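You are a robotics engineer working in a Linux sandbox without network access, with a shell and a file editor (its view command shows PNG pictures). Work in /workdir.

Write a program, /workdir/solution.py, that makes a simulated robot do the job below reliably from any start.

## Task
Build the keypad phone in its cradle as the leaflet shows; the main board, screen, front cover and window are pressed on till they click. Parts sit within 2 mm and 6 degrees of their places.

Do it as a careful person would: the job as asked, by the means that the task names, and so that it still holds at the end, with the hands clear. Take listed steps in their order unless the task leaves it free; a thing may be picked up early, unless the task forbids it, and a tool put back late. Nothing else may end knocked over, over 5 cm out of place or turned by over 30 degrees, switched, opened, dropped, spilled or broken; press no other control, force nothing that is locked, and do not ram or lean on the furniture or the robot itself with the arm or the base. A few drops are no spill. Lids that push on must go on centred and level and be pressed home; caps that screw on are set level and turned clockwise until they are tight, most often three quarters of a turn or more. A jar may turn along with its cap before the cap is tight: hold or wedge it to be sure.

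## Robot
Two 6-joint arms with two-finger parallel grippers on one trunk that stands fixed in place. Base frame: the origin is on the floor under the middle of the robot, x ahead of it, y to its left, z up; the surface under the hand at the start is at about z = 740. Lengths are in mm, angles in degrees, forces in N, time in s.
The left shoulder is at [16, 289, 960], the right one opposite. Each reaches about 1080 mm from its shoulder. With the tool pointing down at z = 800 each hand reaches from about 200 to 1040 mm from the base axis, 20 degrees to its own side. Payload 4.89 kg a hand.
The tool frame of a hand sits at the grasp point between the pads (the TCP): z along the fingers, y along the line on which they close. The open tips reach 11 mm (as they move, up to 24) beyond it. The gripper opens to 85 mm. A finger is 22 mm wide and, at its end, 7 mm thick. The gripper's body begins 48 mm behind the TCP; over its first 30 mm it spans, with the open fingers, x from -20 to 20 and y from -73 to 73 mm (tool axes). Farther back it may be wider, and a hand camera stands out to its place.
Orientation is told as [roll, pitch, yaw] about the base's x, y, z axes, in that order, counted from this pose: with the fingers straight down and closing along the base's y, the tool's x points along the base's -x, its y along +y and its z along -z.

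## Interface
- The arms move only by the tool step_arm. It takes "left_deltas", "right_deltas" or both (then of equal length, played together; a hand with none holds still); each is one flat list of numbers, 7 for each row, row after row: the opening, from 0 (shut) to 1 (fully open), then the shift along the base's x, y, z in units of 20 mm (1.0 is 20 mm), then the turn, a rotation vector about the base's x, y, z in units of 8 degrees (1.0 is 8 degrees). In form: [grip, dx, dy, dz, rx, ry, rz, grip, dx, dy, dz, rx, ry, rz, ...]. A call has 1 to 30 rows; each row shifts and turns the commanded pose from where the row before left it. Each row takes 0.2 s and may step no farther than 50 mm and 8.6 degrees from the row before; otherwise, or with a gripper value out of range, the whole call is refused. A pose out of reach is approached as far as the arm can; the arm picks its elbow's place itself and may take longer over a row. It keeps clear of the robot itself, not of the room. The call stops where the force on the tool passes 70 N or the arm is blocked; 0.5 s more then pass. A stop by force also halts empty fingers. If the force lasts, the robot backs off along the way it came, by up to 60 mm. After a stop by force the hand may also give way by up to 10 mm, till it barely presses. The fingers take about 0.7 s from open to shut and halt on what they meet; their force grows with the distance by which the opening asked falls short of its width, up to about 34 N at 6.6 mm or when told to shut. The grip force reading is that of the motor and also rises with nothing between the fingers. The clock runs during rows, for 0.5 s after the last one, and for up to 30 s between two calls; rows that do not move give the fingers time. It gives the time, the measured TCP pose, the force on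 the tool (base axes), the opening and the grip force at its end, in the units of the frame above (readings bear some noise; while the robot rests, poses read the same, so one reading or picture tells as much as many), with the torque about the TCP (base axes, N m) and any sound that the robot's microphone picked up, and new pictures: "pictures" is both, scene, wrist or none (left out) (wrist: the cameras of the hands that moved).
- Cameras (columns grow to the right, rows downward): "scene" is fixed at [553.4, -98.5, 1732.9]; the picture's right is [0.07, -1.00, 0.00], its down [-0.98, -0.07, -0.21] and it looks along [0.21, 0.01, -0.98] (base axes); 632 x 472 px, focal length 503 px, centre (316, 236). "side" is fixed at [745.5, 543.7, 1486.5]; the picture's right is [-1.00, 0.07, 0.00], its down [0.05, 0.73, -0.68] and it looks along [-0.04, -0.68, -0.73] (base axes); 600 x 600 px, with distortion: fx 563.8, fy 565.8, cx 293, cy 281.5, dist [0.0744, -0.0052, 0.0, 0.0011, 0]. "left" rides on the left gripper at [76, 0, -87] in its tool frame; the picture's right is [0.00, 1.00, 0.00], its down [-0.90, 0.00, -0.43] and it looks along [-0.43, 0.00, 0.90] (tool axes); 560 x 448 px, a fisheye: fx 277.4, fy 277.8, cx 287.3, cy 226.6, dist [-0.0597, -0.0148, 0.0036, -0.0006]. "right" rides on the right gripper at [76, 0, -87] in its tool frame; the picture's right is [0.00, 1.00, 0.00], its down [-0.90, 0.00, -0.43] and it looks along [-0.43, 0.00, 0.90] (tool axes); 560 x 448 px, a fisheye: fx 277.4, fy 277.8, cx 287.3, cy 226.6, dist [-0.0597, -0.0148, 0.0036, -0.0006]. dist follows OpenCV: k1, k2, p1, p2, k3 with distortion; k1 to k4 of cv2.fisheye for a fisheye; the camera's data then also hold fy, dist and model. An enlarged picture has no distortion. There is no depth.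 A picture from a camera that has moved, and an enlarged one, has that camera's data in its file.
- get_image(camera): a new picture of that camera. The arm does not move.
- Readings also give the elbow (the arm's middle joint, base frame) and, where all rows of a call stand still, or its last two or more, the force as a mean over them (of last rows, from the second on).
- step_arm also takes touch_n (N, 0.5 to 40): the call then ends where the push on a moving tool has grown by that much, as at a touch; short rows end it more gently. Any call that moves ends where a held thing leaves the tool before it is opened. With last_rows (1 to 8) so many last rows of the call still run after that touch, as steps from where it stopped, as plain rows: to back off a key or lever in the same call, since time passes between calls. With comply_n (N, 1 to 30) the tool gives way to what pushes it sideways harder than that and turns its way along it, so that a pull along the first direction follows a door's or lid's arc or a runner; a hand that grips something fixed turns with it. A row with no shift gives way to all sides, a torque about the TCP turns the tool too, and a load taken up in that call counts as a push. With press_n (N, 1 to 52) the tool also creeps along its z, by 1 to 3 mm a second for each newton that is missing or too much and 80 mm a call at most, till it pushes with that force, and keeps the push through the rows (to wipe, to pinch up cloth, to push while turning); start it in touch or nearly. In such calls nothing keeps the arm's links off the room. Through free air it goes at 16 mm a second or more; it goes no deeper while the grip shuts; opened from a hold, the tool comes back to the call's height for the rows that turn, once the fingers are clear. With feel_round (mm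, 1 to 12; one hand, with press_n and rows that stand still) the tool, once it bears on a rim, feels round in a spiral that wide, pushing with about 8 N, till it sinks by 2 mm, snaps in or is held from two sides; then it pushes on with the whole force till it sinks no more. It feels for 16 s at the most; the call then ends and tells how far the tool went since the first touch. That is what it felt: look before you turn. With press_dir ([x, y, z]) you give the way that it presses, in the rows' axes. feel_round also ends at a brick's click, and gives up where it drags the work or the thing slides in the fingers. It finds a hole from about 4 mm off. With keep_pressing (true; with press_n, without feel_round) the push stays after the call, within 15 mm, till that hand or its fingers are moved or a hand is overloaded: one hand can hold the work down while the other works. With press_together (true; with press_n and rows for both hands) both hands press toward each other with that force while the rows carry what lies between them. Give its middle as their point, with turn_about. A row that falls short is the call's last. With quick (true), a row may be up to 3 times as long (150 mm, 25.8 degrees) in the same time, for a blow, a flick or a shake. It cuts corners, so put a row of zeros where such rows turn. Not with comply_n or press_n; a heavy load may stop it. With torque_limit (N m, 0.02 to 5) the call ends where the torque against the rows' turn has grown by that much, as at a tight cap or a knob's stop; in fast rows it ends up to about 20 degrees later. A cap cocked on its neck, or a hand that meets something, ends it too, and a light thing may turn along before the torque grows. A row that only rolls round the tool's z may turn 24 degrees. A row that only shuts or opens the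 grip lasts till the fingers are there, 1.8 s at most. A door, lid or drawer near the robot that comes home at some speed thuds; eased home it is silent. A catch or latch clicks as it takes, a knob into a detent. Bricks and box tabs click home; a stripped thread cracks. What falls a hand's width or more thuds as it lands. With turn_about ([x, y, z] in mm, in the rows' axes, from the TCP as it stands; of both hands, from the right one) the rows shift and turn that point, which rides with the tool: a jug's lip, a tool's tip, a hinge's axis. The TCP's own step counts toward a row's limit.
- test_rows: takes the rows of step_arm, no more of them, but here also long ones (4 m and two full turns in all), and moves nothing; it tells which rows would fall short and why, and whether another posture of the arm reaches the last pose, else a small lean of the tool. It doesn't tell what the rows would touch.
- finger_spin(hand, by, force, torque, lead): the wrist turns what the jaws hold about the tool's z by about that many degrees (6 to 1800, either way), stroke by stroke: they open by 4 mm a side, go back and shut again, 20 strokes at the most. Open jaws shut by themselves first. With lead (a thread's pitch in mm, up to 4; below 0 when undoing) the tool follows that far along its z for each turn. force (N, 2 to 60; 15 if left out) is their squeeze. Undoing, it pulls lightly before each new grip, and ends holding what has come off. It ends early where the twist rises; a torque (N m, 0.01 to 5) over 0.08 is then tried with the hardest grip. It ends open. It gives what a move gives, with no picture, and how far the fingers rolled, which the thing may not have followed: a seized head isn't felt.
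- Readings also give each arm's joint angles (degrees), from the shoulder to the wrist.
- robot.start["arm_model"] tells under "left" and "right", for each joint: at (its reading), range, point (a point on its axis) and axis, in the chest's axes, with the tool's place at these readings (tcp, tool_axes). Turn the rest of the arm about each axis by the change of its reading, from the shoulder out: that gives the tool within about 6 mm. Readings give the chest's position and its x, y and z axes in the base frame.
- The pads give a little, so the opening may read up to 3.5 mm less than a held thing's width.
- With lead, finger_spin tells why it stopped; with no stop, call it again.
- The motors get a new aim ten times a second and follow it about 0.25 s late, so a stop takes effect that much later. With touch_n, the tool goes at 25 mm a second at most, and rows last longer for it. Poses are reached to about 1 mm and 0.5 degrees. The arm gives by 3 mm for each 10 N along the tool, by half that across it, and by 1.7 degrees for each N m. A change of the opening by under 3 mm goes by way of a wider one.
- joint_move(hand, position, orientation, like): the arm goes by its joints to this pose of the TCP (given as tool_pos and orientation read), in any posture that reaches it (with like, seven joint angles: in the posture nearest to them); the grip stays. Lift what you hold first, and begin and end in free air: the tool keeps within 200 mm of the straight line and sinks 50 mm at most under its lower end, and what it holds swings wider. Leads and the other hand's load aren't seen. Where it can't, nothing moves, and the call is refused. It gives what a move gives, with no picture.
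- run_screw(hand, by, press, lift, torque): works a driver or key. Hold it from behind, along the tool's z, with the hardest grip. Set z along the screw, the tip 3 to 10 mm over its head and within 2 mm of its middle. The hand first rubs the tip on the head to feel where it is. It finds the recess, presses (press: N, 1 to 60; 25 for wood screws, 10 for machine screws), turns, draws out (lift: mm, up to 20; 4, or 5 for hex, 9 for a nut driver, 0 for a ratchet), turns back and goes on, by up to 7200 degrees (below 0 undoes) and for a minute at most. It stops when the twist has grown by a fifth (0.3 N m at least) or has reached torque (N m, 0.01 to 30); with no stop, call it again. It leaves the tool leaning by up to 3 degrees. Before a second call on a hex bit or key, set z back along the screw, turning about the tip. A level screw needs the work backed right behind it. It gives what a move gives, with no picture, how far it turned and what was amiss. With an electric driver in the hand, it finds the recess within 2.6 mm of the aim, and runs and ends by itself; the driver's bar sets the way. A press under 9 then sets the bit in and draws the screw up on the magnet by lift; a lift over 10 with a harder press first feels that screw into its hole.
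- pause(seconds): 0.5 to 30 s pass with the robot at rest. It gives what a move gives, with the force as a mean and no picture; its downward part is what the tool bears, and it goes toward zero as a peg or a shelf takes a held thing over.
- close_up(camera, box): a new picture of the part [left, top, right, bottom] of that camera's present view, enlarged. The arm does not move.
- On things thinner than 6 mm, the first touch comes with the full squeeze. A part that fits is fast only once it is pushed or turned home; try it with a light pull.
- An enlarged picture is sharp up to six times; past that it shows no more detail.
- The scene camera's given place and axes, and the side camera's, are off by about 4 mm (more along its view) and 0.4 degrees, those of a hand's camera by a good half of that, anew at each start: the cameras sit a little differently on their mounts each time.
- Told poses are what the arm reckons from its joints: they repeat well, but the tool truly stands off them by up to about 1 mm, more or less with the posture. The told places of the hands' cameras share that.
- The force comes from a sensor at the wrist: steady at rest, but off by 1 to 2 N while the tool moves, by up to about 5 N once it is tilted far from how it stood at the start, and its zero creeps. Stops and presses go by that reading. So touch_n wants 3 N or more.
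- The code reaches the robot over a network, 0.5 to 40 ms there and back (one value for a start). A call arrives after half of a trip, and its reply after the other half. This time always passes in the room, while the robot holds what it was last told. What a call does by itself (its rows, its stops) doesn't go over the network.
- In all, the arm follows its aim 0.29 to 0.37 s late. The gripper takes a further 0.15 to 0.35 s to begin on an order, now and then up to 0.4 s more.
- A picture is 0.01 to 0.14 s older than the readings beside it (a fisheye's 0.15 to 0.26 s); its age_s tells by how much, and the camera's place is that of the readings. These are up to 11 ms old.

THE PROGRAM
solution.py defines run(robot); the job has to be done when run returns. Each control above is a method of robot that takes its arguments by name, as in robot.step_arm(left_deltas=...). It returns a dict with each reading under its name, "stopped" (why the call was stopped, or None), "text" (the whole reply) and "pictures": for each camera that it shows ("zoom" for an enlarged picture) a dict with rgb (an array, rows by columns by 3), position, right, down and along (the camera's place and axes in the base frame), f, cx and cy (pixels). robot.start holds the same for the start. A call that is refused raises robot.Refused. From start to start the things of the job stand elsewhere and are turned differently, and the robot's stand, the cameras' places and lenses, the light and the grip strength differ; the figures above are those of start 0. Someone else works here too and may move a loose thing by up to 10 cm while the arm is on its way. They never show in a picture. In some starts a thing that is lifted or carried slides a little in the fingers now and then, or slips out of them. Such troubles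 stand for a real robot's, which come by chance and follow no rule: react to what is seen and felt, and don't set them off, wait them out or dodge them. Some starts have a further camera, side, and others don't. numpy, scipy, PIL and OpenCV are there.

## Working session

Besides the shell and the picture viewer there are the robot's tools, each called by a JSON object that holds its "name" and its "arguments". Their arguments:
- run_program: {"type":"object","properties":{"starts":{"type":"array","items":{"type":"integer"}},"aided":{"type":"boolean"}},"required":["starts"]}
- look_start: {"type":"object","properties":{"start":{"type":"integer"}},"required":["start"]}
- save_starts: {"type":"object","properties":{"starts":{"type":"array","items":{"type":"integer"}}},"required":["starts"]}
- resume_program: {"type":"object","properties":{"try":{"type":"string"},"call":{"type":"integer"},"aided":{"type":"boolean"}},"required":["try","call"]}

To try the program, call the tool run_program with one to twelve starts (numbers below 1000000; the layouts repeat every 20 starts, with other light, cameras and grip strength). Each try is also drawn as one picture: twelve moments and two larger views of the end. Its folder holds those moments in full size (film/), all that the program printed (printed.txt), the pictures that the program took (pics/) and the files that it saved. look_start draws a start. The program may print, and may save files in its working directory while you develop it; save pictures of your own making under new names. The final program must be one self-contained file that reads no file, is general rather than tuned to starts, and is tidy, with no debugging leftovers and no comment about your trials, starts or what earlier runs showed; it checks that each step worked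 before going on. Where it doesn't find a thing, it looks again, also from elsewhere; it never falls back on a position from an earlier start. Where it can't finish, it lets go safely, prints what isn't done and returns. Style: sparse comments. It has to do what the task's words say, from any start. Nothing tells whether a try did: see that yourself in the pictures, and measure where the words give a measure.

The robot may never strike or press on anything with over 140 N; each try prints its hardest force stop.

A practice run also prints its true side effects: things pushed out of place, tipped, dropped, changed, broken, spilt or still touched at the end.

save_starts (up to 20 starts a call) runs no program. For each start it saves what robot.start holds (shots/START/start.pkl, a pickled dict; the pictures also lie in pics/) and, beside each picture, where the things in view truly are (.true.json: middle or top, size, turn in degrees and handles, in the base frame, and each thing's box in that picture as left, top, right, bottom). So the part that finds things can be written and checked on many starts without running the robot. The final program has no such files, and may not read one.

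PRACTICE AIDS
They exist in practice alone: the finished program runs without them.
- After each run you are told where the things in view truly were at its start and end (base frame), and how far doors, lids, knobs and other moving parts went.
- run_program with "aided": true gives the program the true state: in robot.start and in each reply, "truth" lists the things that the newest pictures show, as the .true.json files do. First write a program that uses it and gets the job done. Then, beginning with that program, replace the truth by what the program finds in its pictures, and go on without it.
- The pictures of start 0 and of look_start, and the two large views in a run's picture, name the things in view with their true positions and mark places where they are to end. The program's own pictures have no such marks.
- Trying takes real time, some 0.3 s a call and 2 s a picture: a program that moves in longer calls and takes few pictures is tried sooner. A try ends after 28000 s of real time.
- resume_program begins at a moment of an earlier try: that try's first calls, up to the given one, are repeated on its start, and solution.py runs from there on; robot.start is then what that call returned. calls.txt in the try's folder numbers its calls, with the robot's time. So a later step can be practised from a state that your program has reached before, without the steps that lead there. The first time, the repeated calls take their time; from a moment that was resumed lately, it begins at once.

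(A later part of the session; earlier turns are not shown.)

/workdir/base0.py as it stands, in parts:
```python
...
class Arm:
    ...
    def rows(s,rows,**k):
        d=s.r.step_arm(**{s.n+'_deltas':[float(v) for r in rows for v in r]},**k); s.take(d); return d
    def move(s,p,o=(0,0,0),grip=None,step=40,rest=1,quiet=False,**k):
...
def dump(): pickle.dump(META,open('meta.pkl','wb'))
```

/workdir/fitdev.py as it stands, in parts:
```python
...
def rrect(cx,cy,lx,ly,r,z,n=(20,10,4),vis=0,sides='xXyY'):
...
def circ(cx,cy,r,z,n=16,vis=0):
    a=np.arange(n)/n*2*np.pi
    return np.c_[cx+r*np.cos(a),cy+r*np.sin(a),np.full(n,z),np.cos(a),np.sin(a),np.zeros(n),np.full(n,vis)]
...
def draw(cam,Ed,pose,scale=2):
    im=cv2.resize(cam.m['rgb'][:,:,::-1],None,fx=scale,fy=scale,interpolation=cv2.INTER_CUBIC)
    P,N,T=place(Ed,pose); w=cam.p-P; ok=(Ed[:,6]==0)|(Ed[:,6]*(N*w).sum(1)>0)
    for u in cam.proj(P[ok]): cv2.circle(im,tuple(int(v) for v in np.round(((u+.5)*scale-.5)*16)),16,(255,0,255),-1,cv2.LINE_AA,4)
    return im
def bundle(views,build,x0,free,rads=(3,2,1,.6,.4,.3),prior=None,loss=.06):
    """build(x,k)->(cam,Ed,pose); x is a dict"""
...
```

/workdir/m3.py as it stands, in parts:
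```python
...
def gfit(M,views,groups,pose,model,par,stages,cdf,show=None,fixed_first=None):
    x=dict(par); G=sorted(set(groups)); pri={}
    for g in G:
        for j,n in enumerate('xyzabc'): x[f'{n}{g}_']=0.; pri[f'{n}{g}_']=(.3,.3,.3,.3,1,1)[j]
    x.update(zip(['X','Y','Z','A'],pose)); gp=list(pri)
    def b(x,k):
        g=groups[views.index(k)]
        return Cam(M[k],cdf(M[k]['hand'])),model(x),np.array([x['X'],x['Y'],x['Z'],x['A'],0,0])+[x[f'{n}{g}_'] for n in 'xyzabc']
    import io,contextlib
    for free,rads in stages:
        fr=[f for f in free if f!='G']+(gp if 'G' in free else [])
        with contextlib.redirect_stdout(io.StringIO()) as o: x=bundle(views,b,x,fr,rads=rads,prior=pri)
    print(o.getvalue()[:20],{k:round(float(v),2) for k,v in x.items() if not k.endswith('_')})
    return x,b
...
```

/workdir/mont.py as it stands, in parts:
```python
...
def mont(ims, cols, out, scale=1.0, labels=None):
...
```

View /workdir/v/a.png

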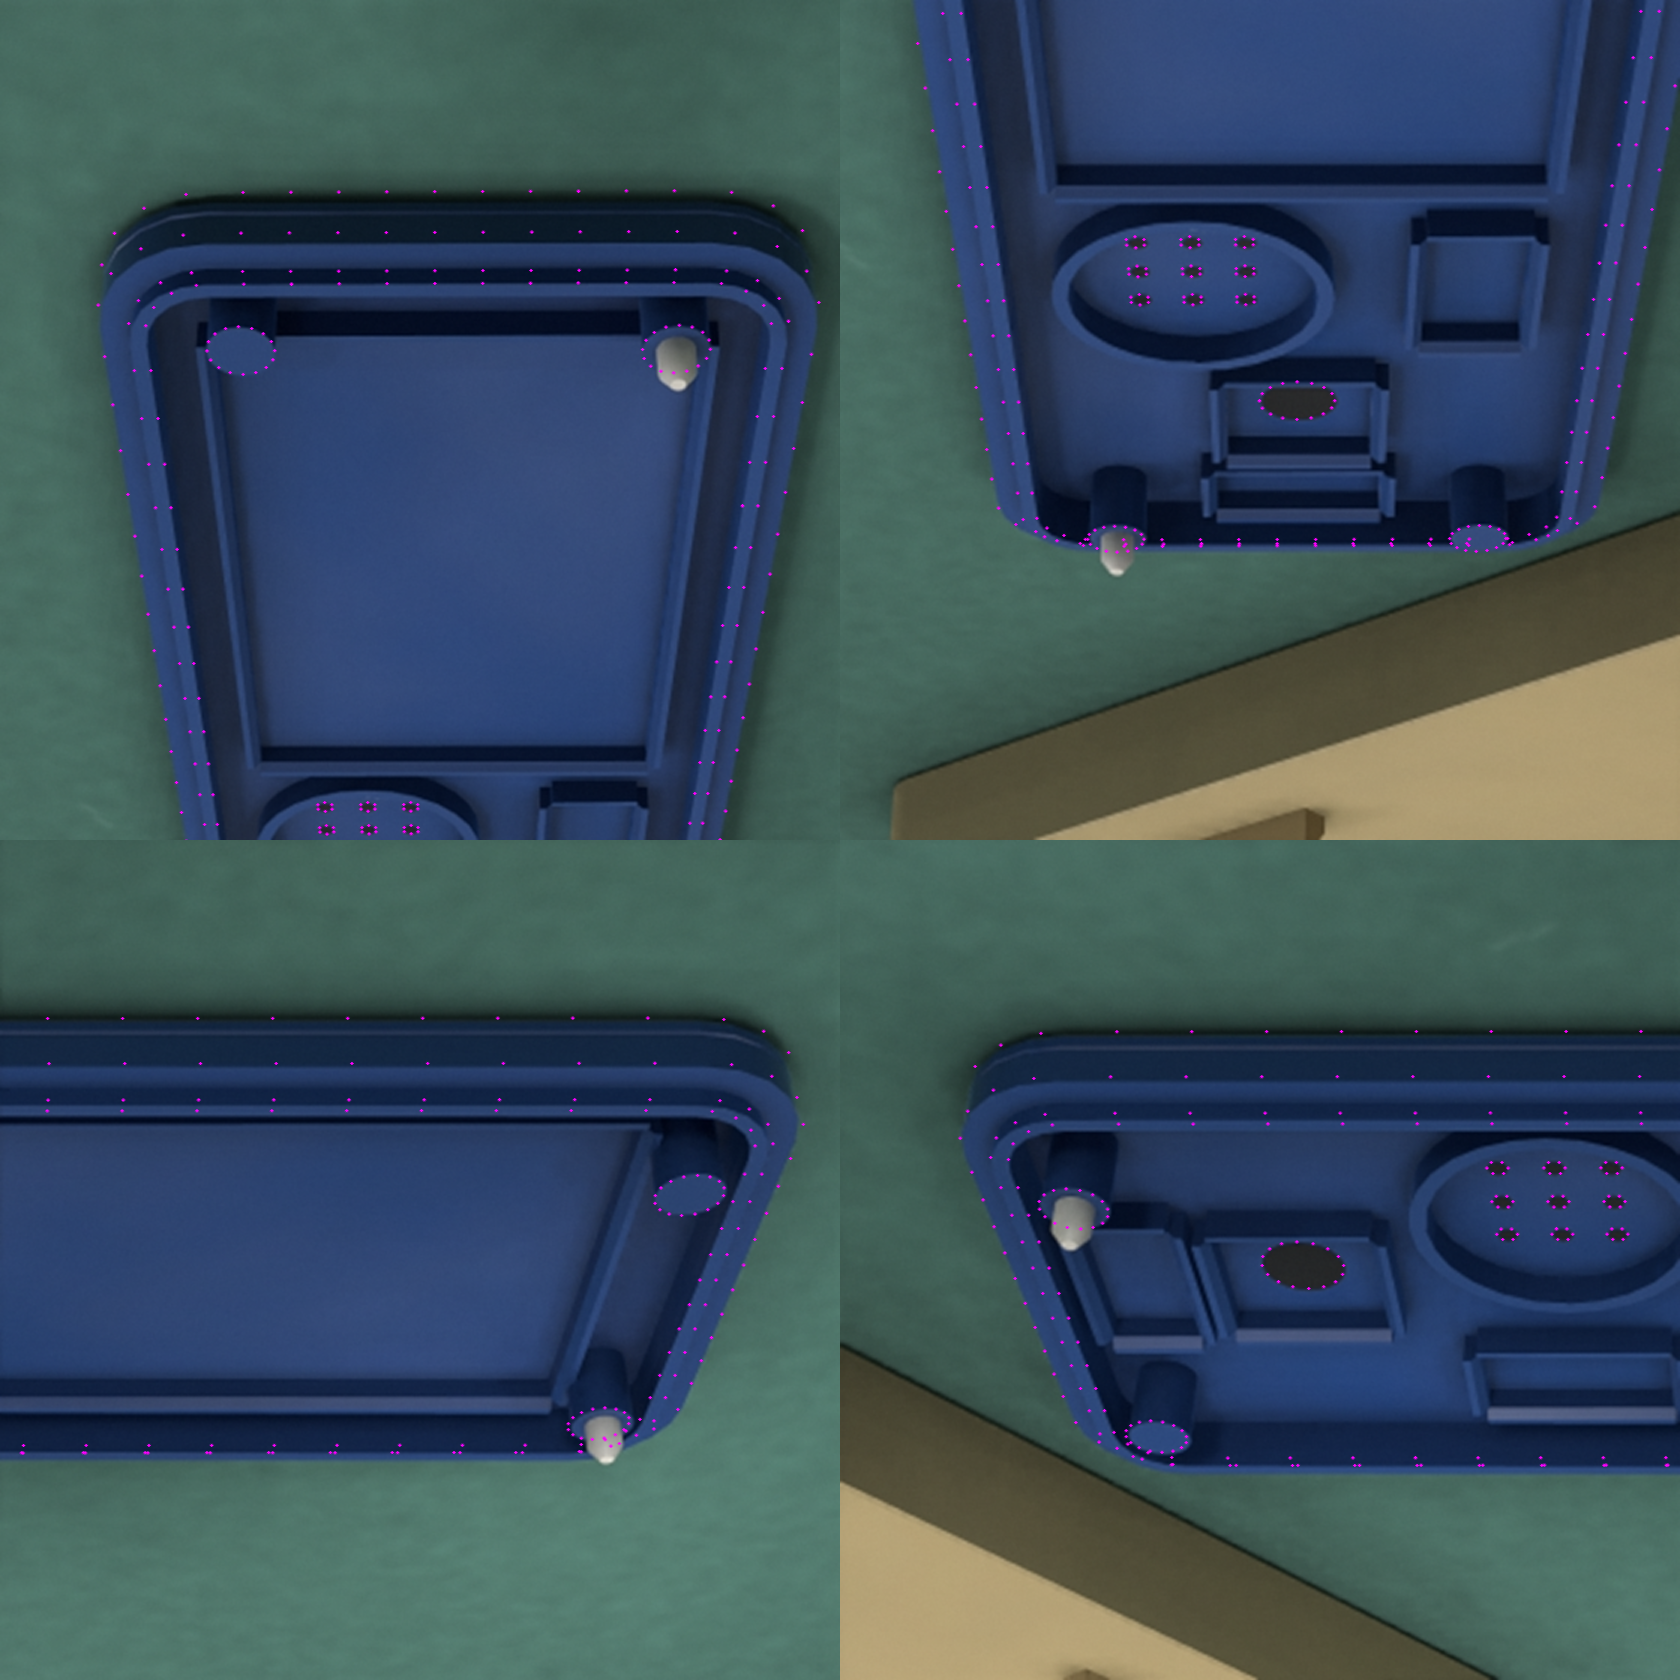

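```bash
cd /workdir; cat > m4.py <<'EOF'
from m3 import *
x0=pickle.load(open('shellfit.pkl','rb'))
POCK=dict(bat=(-21.5,0,55.2,36.2),mot=(19,13,16.2,9.2),cam=(38.5,0,13.2,13.2),tor=(50.5,0,8.2,15.2))
def shell(x):
    lx,ly=x['lx'],x['ly']
    L=[rrect(0,0,lx,ly,x['r'],x['h1'],vis=1),rrect(0,0,lx-1,ly-1,x['r'],x['h0'],vis=1),rrect(0,0,lx-2*x['i1'],ly-2*x['i1'],x['r']-x['i1'],x['h2']),rrect(0,0,lx-2*x['i1'],ly-2*x['i1'],x['r']-x['i1'],x['h1'],vis=1),rrect(0,0,lx-2*x['i2'],ly-2*x['i2'],x['r']-x['i2'],x['h2']),circ(x['cx'],0,3,1.5)]
    L+=[circ(x['sx']+i*4,x['sy']+j*4,.75,1.5,6) for i in(-1,0,1) for j in(-1,0,1)]
    L+=[circ(i*x['px'],j*x['py'],x['pr'],x['pz']) for i in(-1,1) for j in(-1,1)]
    return np.concatenate(L)
views=list(range(17,41)); groups=[(k-17)//4 for k in views]
par=dict(lx=118,ly=50,r=8,h0=0.2,h1=4.4,h2=6.2,i1=2.2,i2=3.35,cx=38.5,sx=19,sy=-8,px=51.5,py=15,pr=2.3,pz=7.2)
x,b=gfit(M,views,groups,[x0['X'],x0['Y'],x0['Z'],x0['A']],shell,par,[(['X','Y','Z','A','G'],(.6,.4)),(['X','Y','Z','A','G']+list(par),(.6,.4,.3,.3))],cd)
pickle.dump(x,open('shellfit2.pkl','wb'))
def pk(y):
    L=[rrect(y[n+'x'],y[n+'y'],y[n+'l'],y[n+'w'],1,y['rz'],(8,8,0)) for n in POCK]
    L+=[rrect(y[n+'x'],y[n+'y'],y[n+'l']-2*y['rw'],y[n+'w']-2*y['rw'],1,y['rz2'],(8,8,0),vis=-1) for n in POCK]
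    L+=[circ(x['sx'],x['sy'],y['r1'],y['sz'],24),circ(x['sx'],x['sy'],y['r2'],y['sz'],24)]
    return np.concatenate(L)
y=dict(rz=4.3,rz2=3.3,rw=.7,r1=9.4,r2=10.6,sz=4.3)
for n,v in POCK.items(): y.update({n+'x':v[0],n+'y':v[1],n+'l':v[2],n+'w':v[3]})
b2=lambda y,k:(b(x,k)[0],pk(y),b(x,k)[2])
y=bundle(views,b2,y,list(y),rads=(.8,.6,.4,.3,.3))
b3=lambda k:(b(x,k)[0],np.r_[pk(y),shell(x)],b(x,k)[2])
mont([draw(*b3(k),scale=1.5) for k in (20,32)],2,'v/a.png')
EOF
python3 m4.py
```

```text
n 3501 mad 0.075 {'X {'lx': 118.77, 'ly': 50.38, 'r': 8.24, 'h0': 0.03, 'h1': 4.61, 'h2': 5.98, 'i1': 2.25, 'i2': 3.44, 'cx': 38.84, 'sx': 19.22, 'sy': -8.08, 'px': 52.05, 'py': 15.1, 'pr': 2.35, 'pz': 6.99, 'X': 585.37, 'Y': 42.27, 'Z': 741.17, 'A': -38.51}
n 3123 mad 0.079 {'rz': 3.37, 'rz2': 3.68, 'rw': 1.02, 'r1': 9.4, 'r2': 10.56, 'sz': 3.72, 'batx': -21.63, 'baty': -0.02, 'batl': 55.55, 'batw': 36.21, 'motx': 18.96, 'moty': 13.11, 'motl': 16.47, 'motw': 8.94, 'camx': 38.49, 'camy': -0.0, 'caml': 13.19, 'camw': 12.95, 'torx': 50.79, 'tory': -0.01, 'torl': 8.51, 'torw': 14.95}
```

View /workdir/v/a.png

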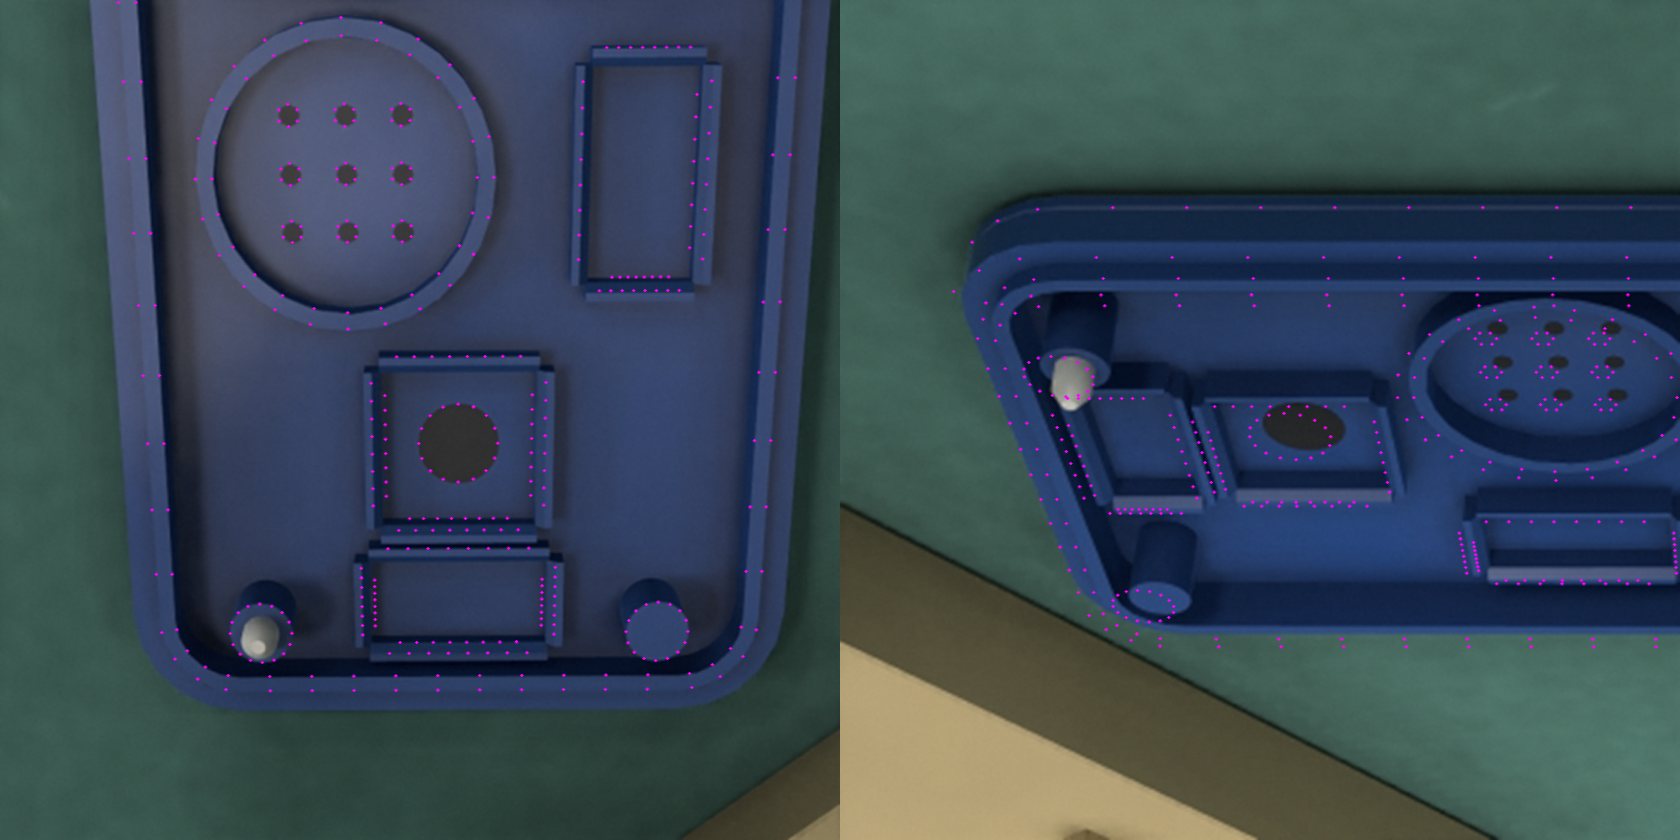

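```bash
cd /workdir; sed -i "s/    x.update(zip(\['X','Y','Z','A'\],pose)); gp=list(pri)/    x.update(zip(['X','Y','Z','A'],pose)); gp=list(pri); x.update({k:v for k,v in (show or {}).items() if k.endswith('_')})/" m3.py
sed -i "s/(.6,.4,.3,.3))\],cd)/(.6,.4,.3,.3))],cd,show=x0)/; s/+list(par),/+list(par)[1:],/" m4.py; python3 m4.py
cat > m5.py <<'EOF'
from m3 import *
def board(x):
    L=[rrect(0,0,112,x['ly'],x['r'],x['t']),circ(x['hx'],-x['hy'],x['hr'],x['t']),circ(-x['hx'],x['hy'],x['hr'],x['t'])]
    L+=[circ(x['kx']+i*x['kp'],j*x['ky'],x['kr'],x['t'],10) for i in range(4) for j in(-1,0,1)]+[circ(x['cx'],j*x['ky'],x['kr'],x['t'],10) for j in(-1,0,1)]
    return np.concatenate(L)
views=list(range(41,57)); groups=[(k-41)//4 for k in views]
par=dict(ly=45,r=6,hx=51.8,hy=15,hr=1.5,kx=-43,kp=7.5,ky=12,kr=2.6,cx=-7.5)
x,b=gfit(M,views,groups,[553.15,266.8,752,-97.23],lambda x:board(dict(x,t=1.2)),par,[(['X','Y','Z','A'],(2,1.5)),(['X','Y','Z','A','G'],(1.5,1,.6)),(['X','Y','Z','A','G']+list(par),(.6,.4,.3,.3))],cd)
POCK=dict(num=(-32.5,0,34.2,42.2),call=(-7.5,0,15.2,42.2),scr=(24.3,0,48.2,38.2),ear=(52.2,0,8.2,16.2),mic=(-52.7,-4,7.2,14.2))
def pk(y):
    L=[rrect(y[n+'x'],y[n+'y'],y[n+'l']+y['ro'],y[n+'w']+y['ro'],1.5,y['rz'],(8,8,0),vis=-1,sides='yY' if n in('num','call') else 'XyY' if n in('ear','scr') else 'xyY') for n in POCK]
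    L+=[rrect(y[n+'x'],y[n+'y'],y[n+'l']-1.4,y[n+'w']-1.4,1,y['rz2'],(8,8,0),vis=1) for n in POCK]
    return np.concatenate(L)
y=dict(rz=2.5,rz2=2.5,ro=1.)
for n,v in POCK.items(): y.update({n+'x':v[0],n+'y':v[1],n+'l':v[2],n+'w':v[3]})
b2=lambda y,k:(b(x,k)[0],pk(y),b(x,k)[2])
y=bundle(views,b2,y,[k for k in y if k!='ro'],rads=(.8,.6,.4,.3,.3))
b3=lambda k:(b(x,k)[0],np.r_[pk(y),board(dict(x,t=1.2))],b(x,k)[2])
mont([draw(*b3(k),scale=1.5) for k in (46,56)],2,'v/b.png')
def cover(x):
    L=[rrect(0,0,118,x['ly'],x['r'],9),rrect(0,0,118,x['ly'],x['r'],x['z0'],vis=1),rrect(x['ax'],0,x['al'],x['aw'],1,9,(12,12,0)),rrect(x['bx'],0,x['bl'],x['bw'],1,9,(12,12,0)),rrect(x['sx'],0,x['sl'],x['sw'],0,9,(1,8,0))]
    return np.concatenate(L)
views=list(range(96,108)); groups=[(k-96)//3 for k in views]
par=dict(ly=50,r=8,z0=0,ax=-24.3,al=44.5,aw=37,bx=26,bl=37,bw=32,sx=53,sl=1.5,sw=12)
x,b=gfit(M,views,groups,[579,-190,745,-106.2],cover,par,[(['X','Y','Z','A'],(2,1.5)),(['X','Y','Z','A','G'],(1.5,1,.6)),(['X','Y','Z','A','G']+list(par),(1,.6,.4,.3,.3))],cd)
y=dict(x=25.7,l=47,w=41,z=9.8)
b2=lambda y,k:(b(x,k)[0],rrect(y['x'],0,y['l'],y['w'],2,y['z'],(12,12,0)),b(x,k)[2])
y=bundle(views,b2,y,list(y),rads=(.8,.6,.4,.3,.3))
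mont([draw(b(x,k)[0],np.r_[b2(y,k)[1],cover(x)],b(x,k)[2],scale=1.5) for k in (101,104)],2,'v/c.png')
mont(['v/a.png','v/b.png','v/c.png'],1,'v/a.png',.8)
EOF
python3 m5.py
```

```text
n 4435 mad 0.071 {'X {'lx': 118.0, 'ly': 49.97, 'r': 8.14, 'h0': -0.11, 'h1': 4.19, 'h2': 5.72, 'i1': 2.15, 'i2': 3.33, 'cx': 38.6, 'sx': 19.08, 'sy': -7.98, 'px': 51.77, 'py': 15.03, 'pr': 2.33, 'pz': 7.07, 'X': 585.55, 'Y': 42.29, 'Z': 741.12, 'A': -38.48}
n 3431 mad 0.064 {'rz': 3.98, 'rz2': 3.16, 'rw': 1.13, 'r1': 9.32, 'r2': 10.49, 'sz': 3.9, 'batx': -21.65, 'baty': 0.28, 'batl': 55.48, 'batw': 36.46, 'motx': 19.1, 'moty': 13.29, 'motl': 15.86, 'motw': 9.43, 'camx': 38.86, 'camy': 0.02, 'caml': 13.37, 'camw': 12.82, 'torx': 50.89, 'tory': 0.32, 'torl': 8.39, 'torw': 15.43}
n 2501 mad 0.04 {'X' {'ly': 45.1, 'r': 5.68, 'hx': 51.77, 'hy': 15.05, 'hr': 1.57, 'kx': -43.14, 'kp': 7.52, 'ky': 12.04, 'kr': 2.52, 'cx': -7.53, 'X': 553.38, 'Y': 266.2, 'Z': 751.89, 'A': -97.03}
n 1029 mad 0.043 {'rz': 2.92, 'rz2': 2.36, 'numx': -32.03, 'numy': -0.01, 'numl': 34.43, 'numw': 41.89, 'callx': -7.87, 'cally': 0.01, 'calll': 14.86, 'callw': 41.93, 'scrx': 24.18, 'scry': 0.0, 'scrl': 48.3, 'scrw': 37.92, 'earx': 52.15, 'eary': 0.21, 'earl': 7.56, 'earw': 15.76, 'micx': -52.27, 'micy': -4.1, 'micl': 6.86, 'micw': 13.7}
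n 1705 mad 0.051 {'X {'ly': 50.13, 'r': 8.13, 'z0': -0.19, 'ax': -24.33, 'al': 44.62, 'aw': 37.01, 'bx': 25.93, 'bl': 37.0, 'bw': 31.86, 'sx': 53.04, 'sl': 1.72, 'sw': 12.17, 'X': 578.67, 'Y': -190.26, 'Z': 745.48, 'A': -106.36}
n 392 mad 0.048 {'x': 25.84, 'l': 47.33, 'w': 40.45, 'z': 9.53}
```

View /workdir/v/a.png

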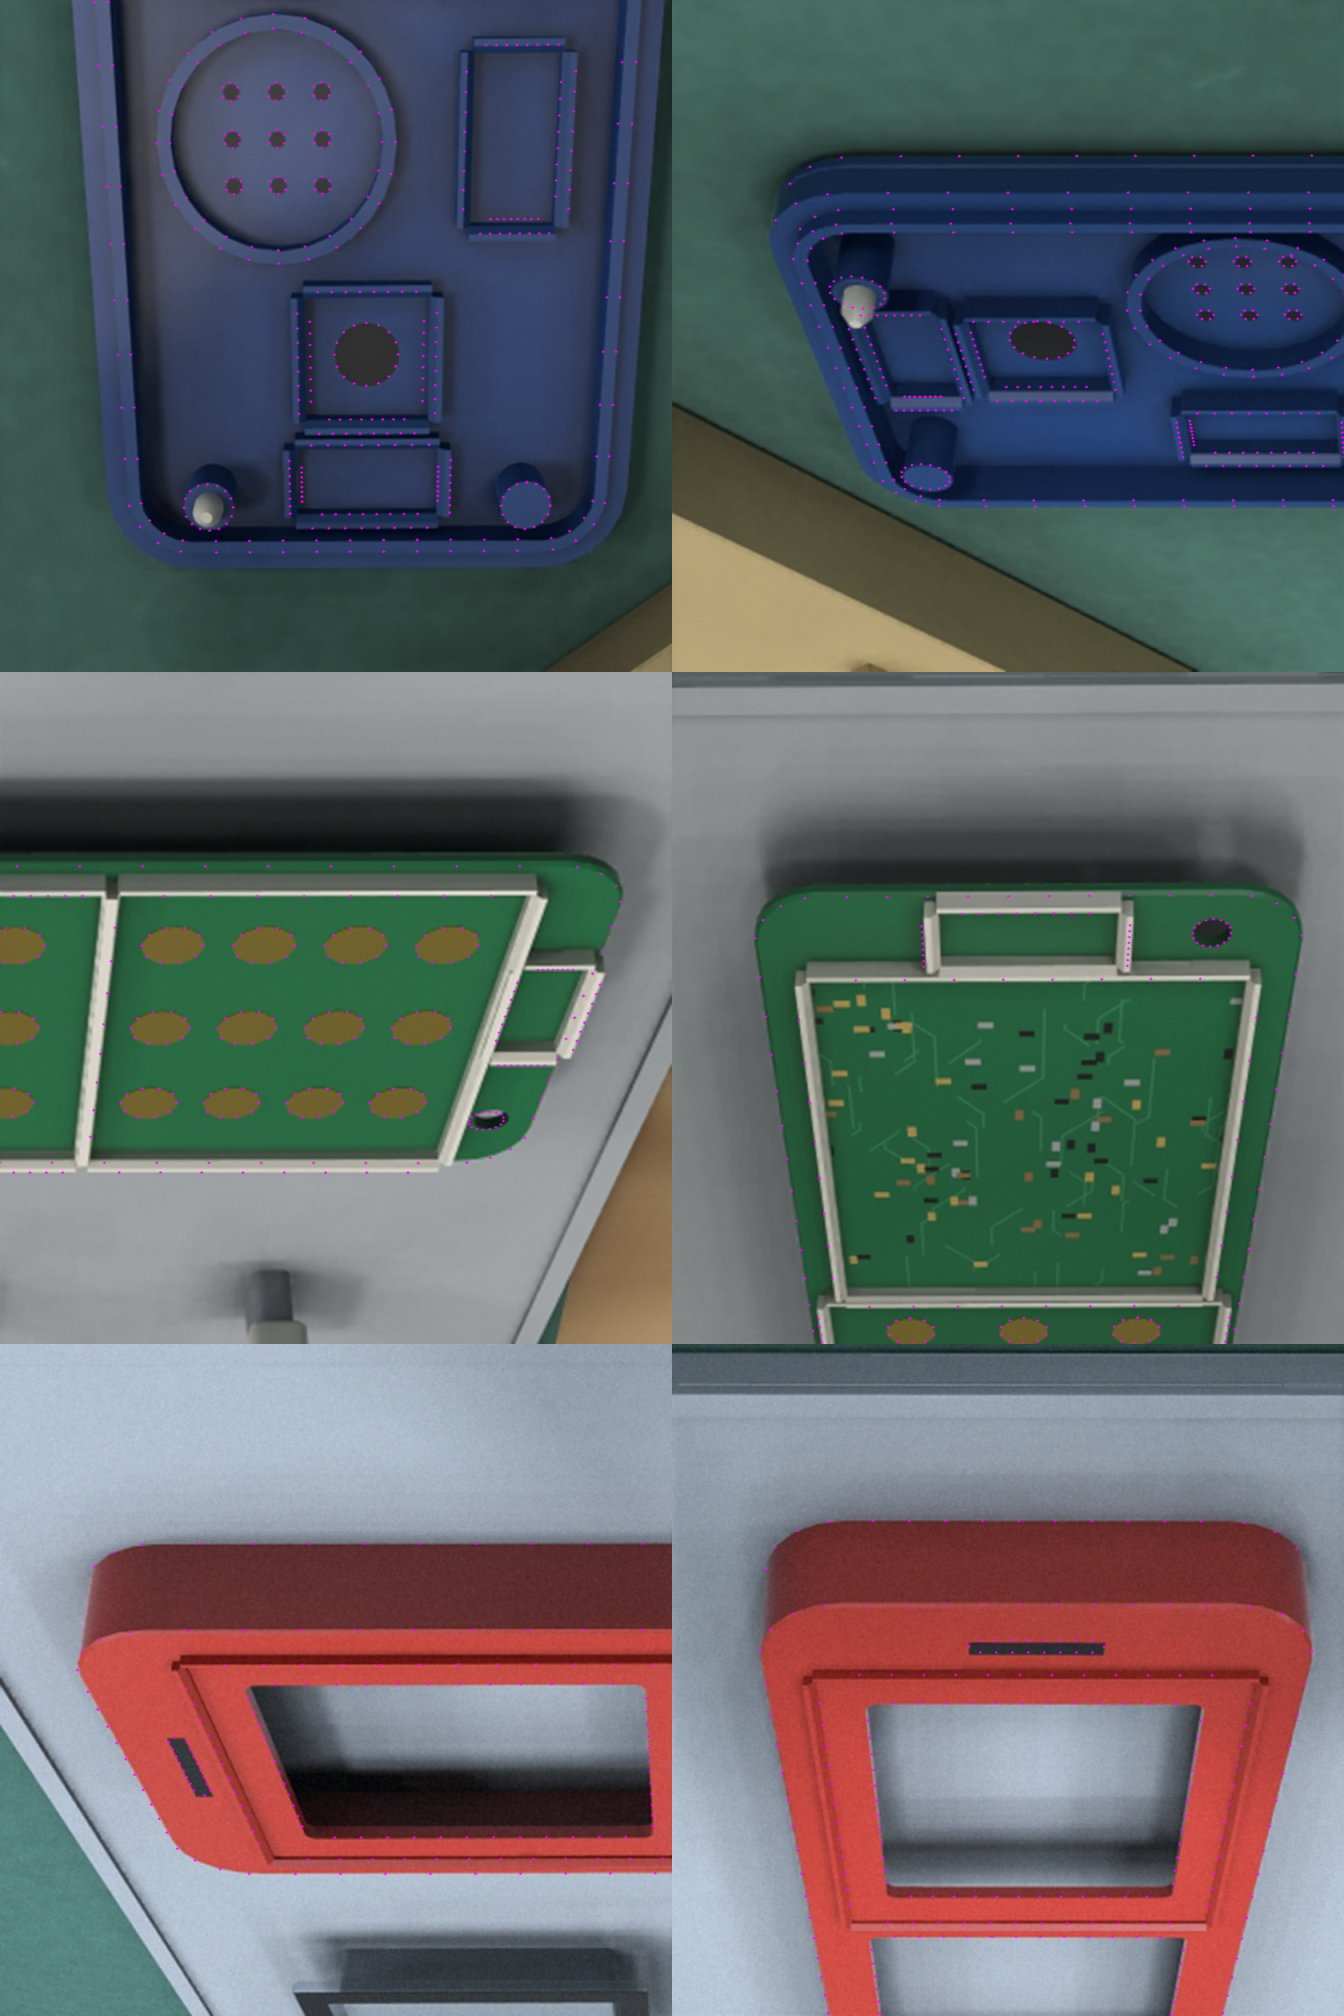

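```bash
cd /workdir; cat > m6.py <<'EOF'
from m3 import *
def box(x,n=(6,6,2)): return [rrect(0,0,x['l'],x['w'],x['r'],x['h'],n),rrect(0,0,x['l'],x['w'],x['r'],0,n,vis=1)]
def dec(x,p='d',n=(5,5,0),z='h'): return [rrect(x.get(p+'x',0),x.get(p+'y',0),x[p+'l'],x[p+'w'],x.get(p+'r',0),x[z],n)]
T=lambda f:lambda x:np.concatenate(f(x))
S={'battery':([723,245],dict(l=53,w=34,r=1,h=5,dx=23,dl=6,dw=32.5,ex=-3,el=37,ew=24),T(lambda x:box(x,(14,10,0))+dec(x)+dec(x,'e'))),
'speaker':([669,290],dict(R=9,h=3.6,r=5.7,H=5),T(lambda x:[circ(0,0,x['R'],x['h'],24),circ(0,0,x['R'],0,24,1),circ(0,0,x['r'],x['H'],20)])),
'motor':([664,252],dict(l=14,w=7,r=1,h=5,dl=9,dw=4),T(lambda x:box(x)+dec(x))),
'camera':([659,212],dict(l=11,w=11,r=.6,h=5,dl=7.4,dw=7.4),T(lambda x:box(x)+dec(x))),
'torch':([619,296],dict(l=6,w=13,r=1,h=5,R=2),T(lambda x:box(x)+[circ(0,0,x['R'],x['h'])])),
'earpiece':([614,258],dict(l=6,w=14,r=1.5,h=3,dl=3,dw=10),T(lambda x:box(x)+dec(x))),
'mic':([609,218],dict(l=5,w=12,r=1.5,h=3,R=1.5),T(lambda x:box(x)+[circ(0,0,x['R'],x['h'])]))}
ims=[]
for i,(n,(p,par,mod)) in enumerate(S.items()):
    views=[57+i,78+i,64+i,71+i]; print(n,end=' ')
    x,b=gfit(M,views,[0,1,2,3],[p[0]+.3,p[1]-.2,752,-97],mod,par,[(['X','Y','Z','A'],(2.5,2,1.5)),(['X','Y','Z','A','G'],(1.5,1,.6)),(['X','Y','Z','A','G']+list(par),(.6,.4,.3,.3))],cd)
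    ims+=[draw(*b(x,k),scale=1)[110:450,110:450] for k in views[1:3]]
M5=pickle.load(open('runs/005_start0/meta.pkl','rb'))
x=dict(x=788,y=-98,z=752,yaw=-90,**{f'c{i}':0 for i in range(6)}); c5=lambda x:np.array([x[f'c{i}'] for i in range(6)])
x=bundle(range(82,93),lambda x,k:(Cam(M5[k],c5(x)),rrect(0,0,156.5,76.2,5.3,0,(30,16,3)),np.array([x['x'],x['y'],x['z'],x['yaw']])),x,list(x),rads=(6,5,4,3,2,1,.6,.4)); cr=c5(x)
S={'numpad':([775,-223],dict(l=32,w=40,r=1.5,h=3,H=6,kx=.5,kp=7.5,ky=12,kl=7,kw=11.5),T(lambda x:box(x,(10,10,1))+[rrect(x['kx']+(i-1.5)*x['kp'],j*x['ky'],x['kl'],x['kw'],1.5,x['H'],(2,3,0)) for i in range(4) for j in(-1,0,1)])),
'callpad':([833,-314],dict(l=13,w=40,r=1.5,h=3,H=6,ky=12.7,kl=10,kw=11,mw=13,R=3),T(lambda x:box(x,(5,10,1))+[rrect(0,j*x['ky'],x['kl'],x['kw'] if j else x['mw'],3,x['H'],(3,3,2)) for j in(-1,0,1)]+[circ(0,0,x['R'],x['H'])])),
'screen':([847,-246],dict(l=46,w=36,r=.6,h=3.2,dx=2.5,dl=37.5,dw=32,ex=-20.5,el=5,ew=22),T(lambda x:box(x,(12,12,0))+dec(x,'d',(12,12,0))+dec(x,'e',(2,8,0)))),
'window':([761,-289],dict(l=46,w=40,r=0.1,h=1.5,dx=0,dl=38,dw=32),T(lambda x:box(x,(12,12,0))[:1]+dec(x,'d',(12,12,0))))}
for i,(n,(p,par,mod)) in enumerate(S.items()):
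    views=[93+i,114+i,100+i,107+i]; print(n,end=' ')
    x,b=gfit(M5,views,[0,1,2,3],[p[0],p[1],751,-102],mod,par,[(['X','Y','Z','A'],(3,2.5,2,1.5)),(['X','Y','Z','A','G'],(1.5,1,.6)),(['X','Y','Z','A','G']+list(par),(1,.6,.4,.3,.3))],lambda h:cr)
    ims+=[draw(*b(x,k),scale=.7)[26:366,26:366] for k in views[1:3]]
mont(ims,6,'v/a.png',.9)
EOF
python3 m6.py
cat base0.py > solution.py; cat >> solution.py <<'EOF'
def run(robot):
    L=Arm(robot,'left')
    L.move([600,150,800],quiet=True); rng=np.random.default_rng(0)
    def st(d,r=(0,0,0),rest=0,**k):
        p=L.p.copy(); o=L.o.copy(); t=L.d['t']; L.rows([[1,*(np.array(d)/20),*(np.array(r)/8)]]+[[1,0,0,0,0,0,0]]*rest,**k); print(np.round(d,2),r,rest,'moved-cmd',np.round(L.p-p-d,1),np.round(L.o-o-r,1),'abs',L.p,round(L.d['t']-t,1))
    for i in range(3): st([0,0,0])
    for i in range(5): st([.1,0,0])
    for i in range(4): st([-.3,0,0])
    for i in range(4): st([0,.3,0])
    for i in range(4): st([0,0,-.3])
    for i in range(3): st([0,0,1])
    for i in range(3): st([0,0,-5],rest=1)
    for i in range(3): st([0,0,5],rest=3)
    for i in range(3): st([0,0,0],(0,.2,0))
    for i in range(3): st([0,0,0],(0,0,.3))
    for i in range(6): st([0,0,-10*(-1)**i],rest=1); st([0,0,0])
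    for i in range(6): st([0,0,-3*(-1)**i],rest=1,touch_n=4)
EOF
```

```text
battery n 351 mad 0.036 {'X' {'l': 52.98, 'w': 34.06, 'r': 1.03, 'h': 5.01, 'dx': 23.04, 'dl': 6.01, 'dw': 32.46, 'ex': -3.26, 'el': 36.57, 'ew': 22.8, 'X': 724.86, 'Y': 245.02, 'Z': 751.18, 'A': -96.85}
speaker n 226 mad 0.01 {'X': {'R': 9.05, 'h': 2.86, 'r': 5.65, 'H': 4.7, 'X': 670.22, 'Y': 289.82, 'Z': 751.93, 'A': -101.23}
motor n 262 mad 0.013 {'X' {'l': 14.03, 'w': 7.04, 'r': 1.16, 'h': 4.76, 'dl': 9.13, 'dw': 4.16, 'X': 665.38, 'Y': 251.77, 'Z': 752.44, 'A': -96.98}
camera n 261 mad 0.012 {'X' {'l': 11.0, 'w': 11.0, 'r': 0.66, 'h': 4.98, 'dl': 7.47, 'dw': 7.49, 'X': 660.43, 'Y': 212.3, 'Z': 745.74, 'A': -96.94}
torch n 239 mad 0.024 {'X' {'l': 6.16, 'w': 12.95, 'r': 1.06, 'h': 4.66, 'R': 2.09, 'X': 620.39, 'Y': 295.98, 'Z': 750.66, 'A': -96.88}
earpiece n 256 mad 0.009 {'X' {'l': 5.67, 'w': 14.1, 'r': 1.61, 'h': 2.75, 'dl': 2.97, 'dw': 10.22, 'X': 615.74, 'Y': 258.37, 'Z': 752.11, 'A': -96.97}
mic n 245 mad 0.007 {'X' {'l': 5.08, 'w': 12.03, 'r': 1.64, 'h': 3.0, 'R': 1.54, 'X': 610.84, 'Y': 218.22, 'Z': 752.12, 'A': -96.81}
n 738 mad 0.086 {'x': 790.89, 'y': -98.7, 'z': 753.5, 'yaw': -90.59, 'c0': 4.34, 'c1': 0.49, 'c2': 1.09, 'c3': -0.08, 'c4': 0.33, 'c5': -0.2}
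numpad n 679 mad 0.017 {'X' {'l': 31.64, 'w': 39.82, 'r': 1.58, 'h': 2.64, 'H': 5.45, 'kx': 0.62, 'kp': 7.33, 'ky': 12.01, 'kl': 6.96, 'kw': 11.62, 'X': 774.77, 'Y': -221.43, 'Z': 753.86, 'A': -102.2}
callpad n 435 mad 0.026 {'X' {'l': 13.07, 'w': 40.1, 'r': 1.62, 'h': 2.7, 'H': 5.56, 'ky': 12.6, 'kl': 10.15, 'kw': 10.93, 'mw': 13.14, 'R': 3.03, 'X': 833.25, 'Y': -312.55, 'Z': 752.92, 'A': -102.18}
screen n 344 mad 0.03 {'X': {'l': 45.92, 'w': 35.85, 'r': -69.73, 'h': 3.19, 'dx': 2.49, 'dl': 37.47, 'dw': 32.36, 'ex': -20.31, 'el': 5.29, 'ew': 22.3, 'X': 847.4, 'Y': -244.58, 'Z': 752.46, 'A': -102.16}
window n 378 mad 0.02 {'X': {'l': 46.09, 'w': 39.8, 'r': -0.52, 'h': -1.55, 'dx': -0.01, 'dl': 38.56, 'dw': 32.44, 'X': 762.92, 'Y': -287.95, 'Z': 753.73, 'A': -102.14}
```

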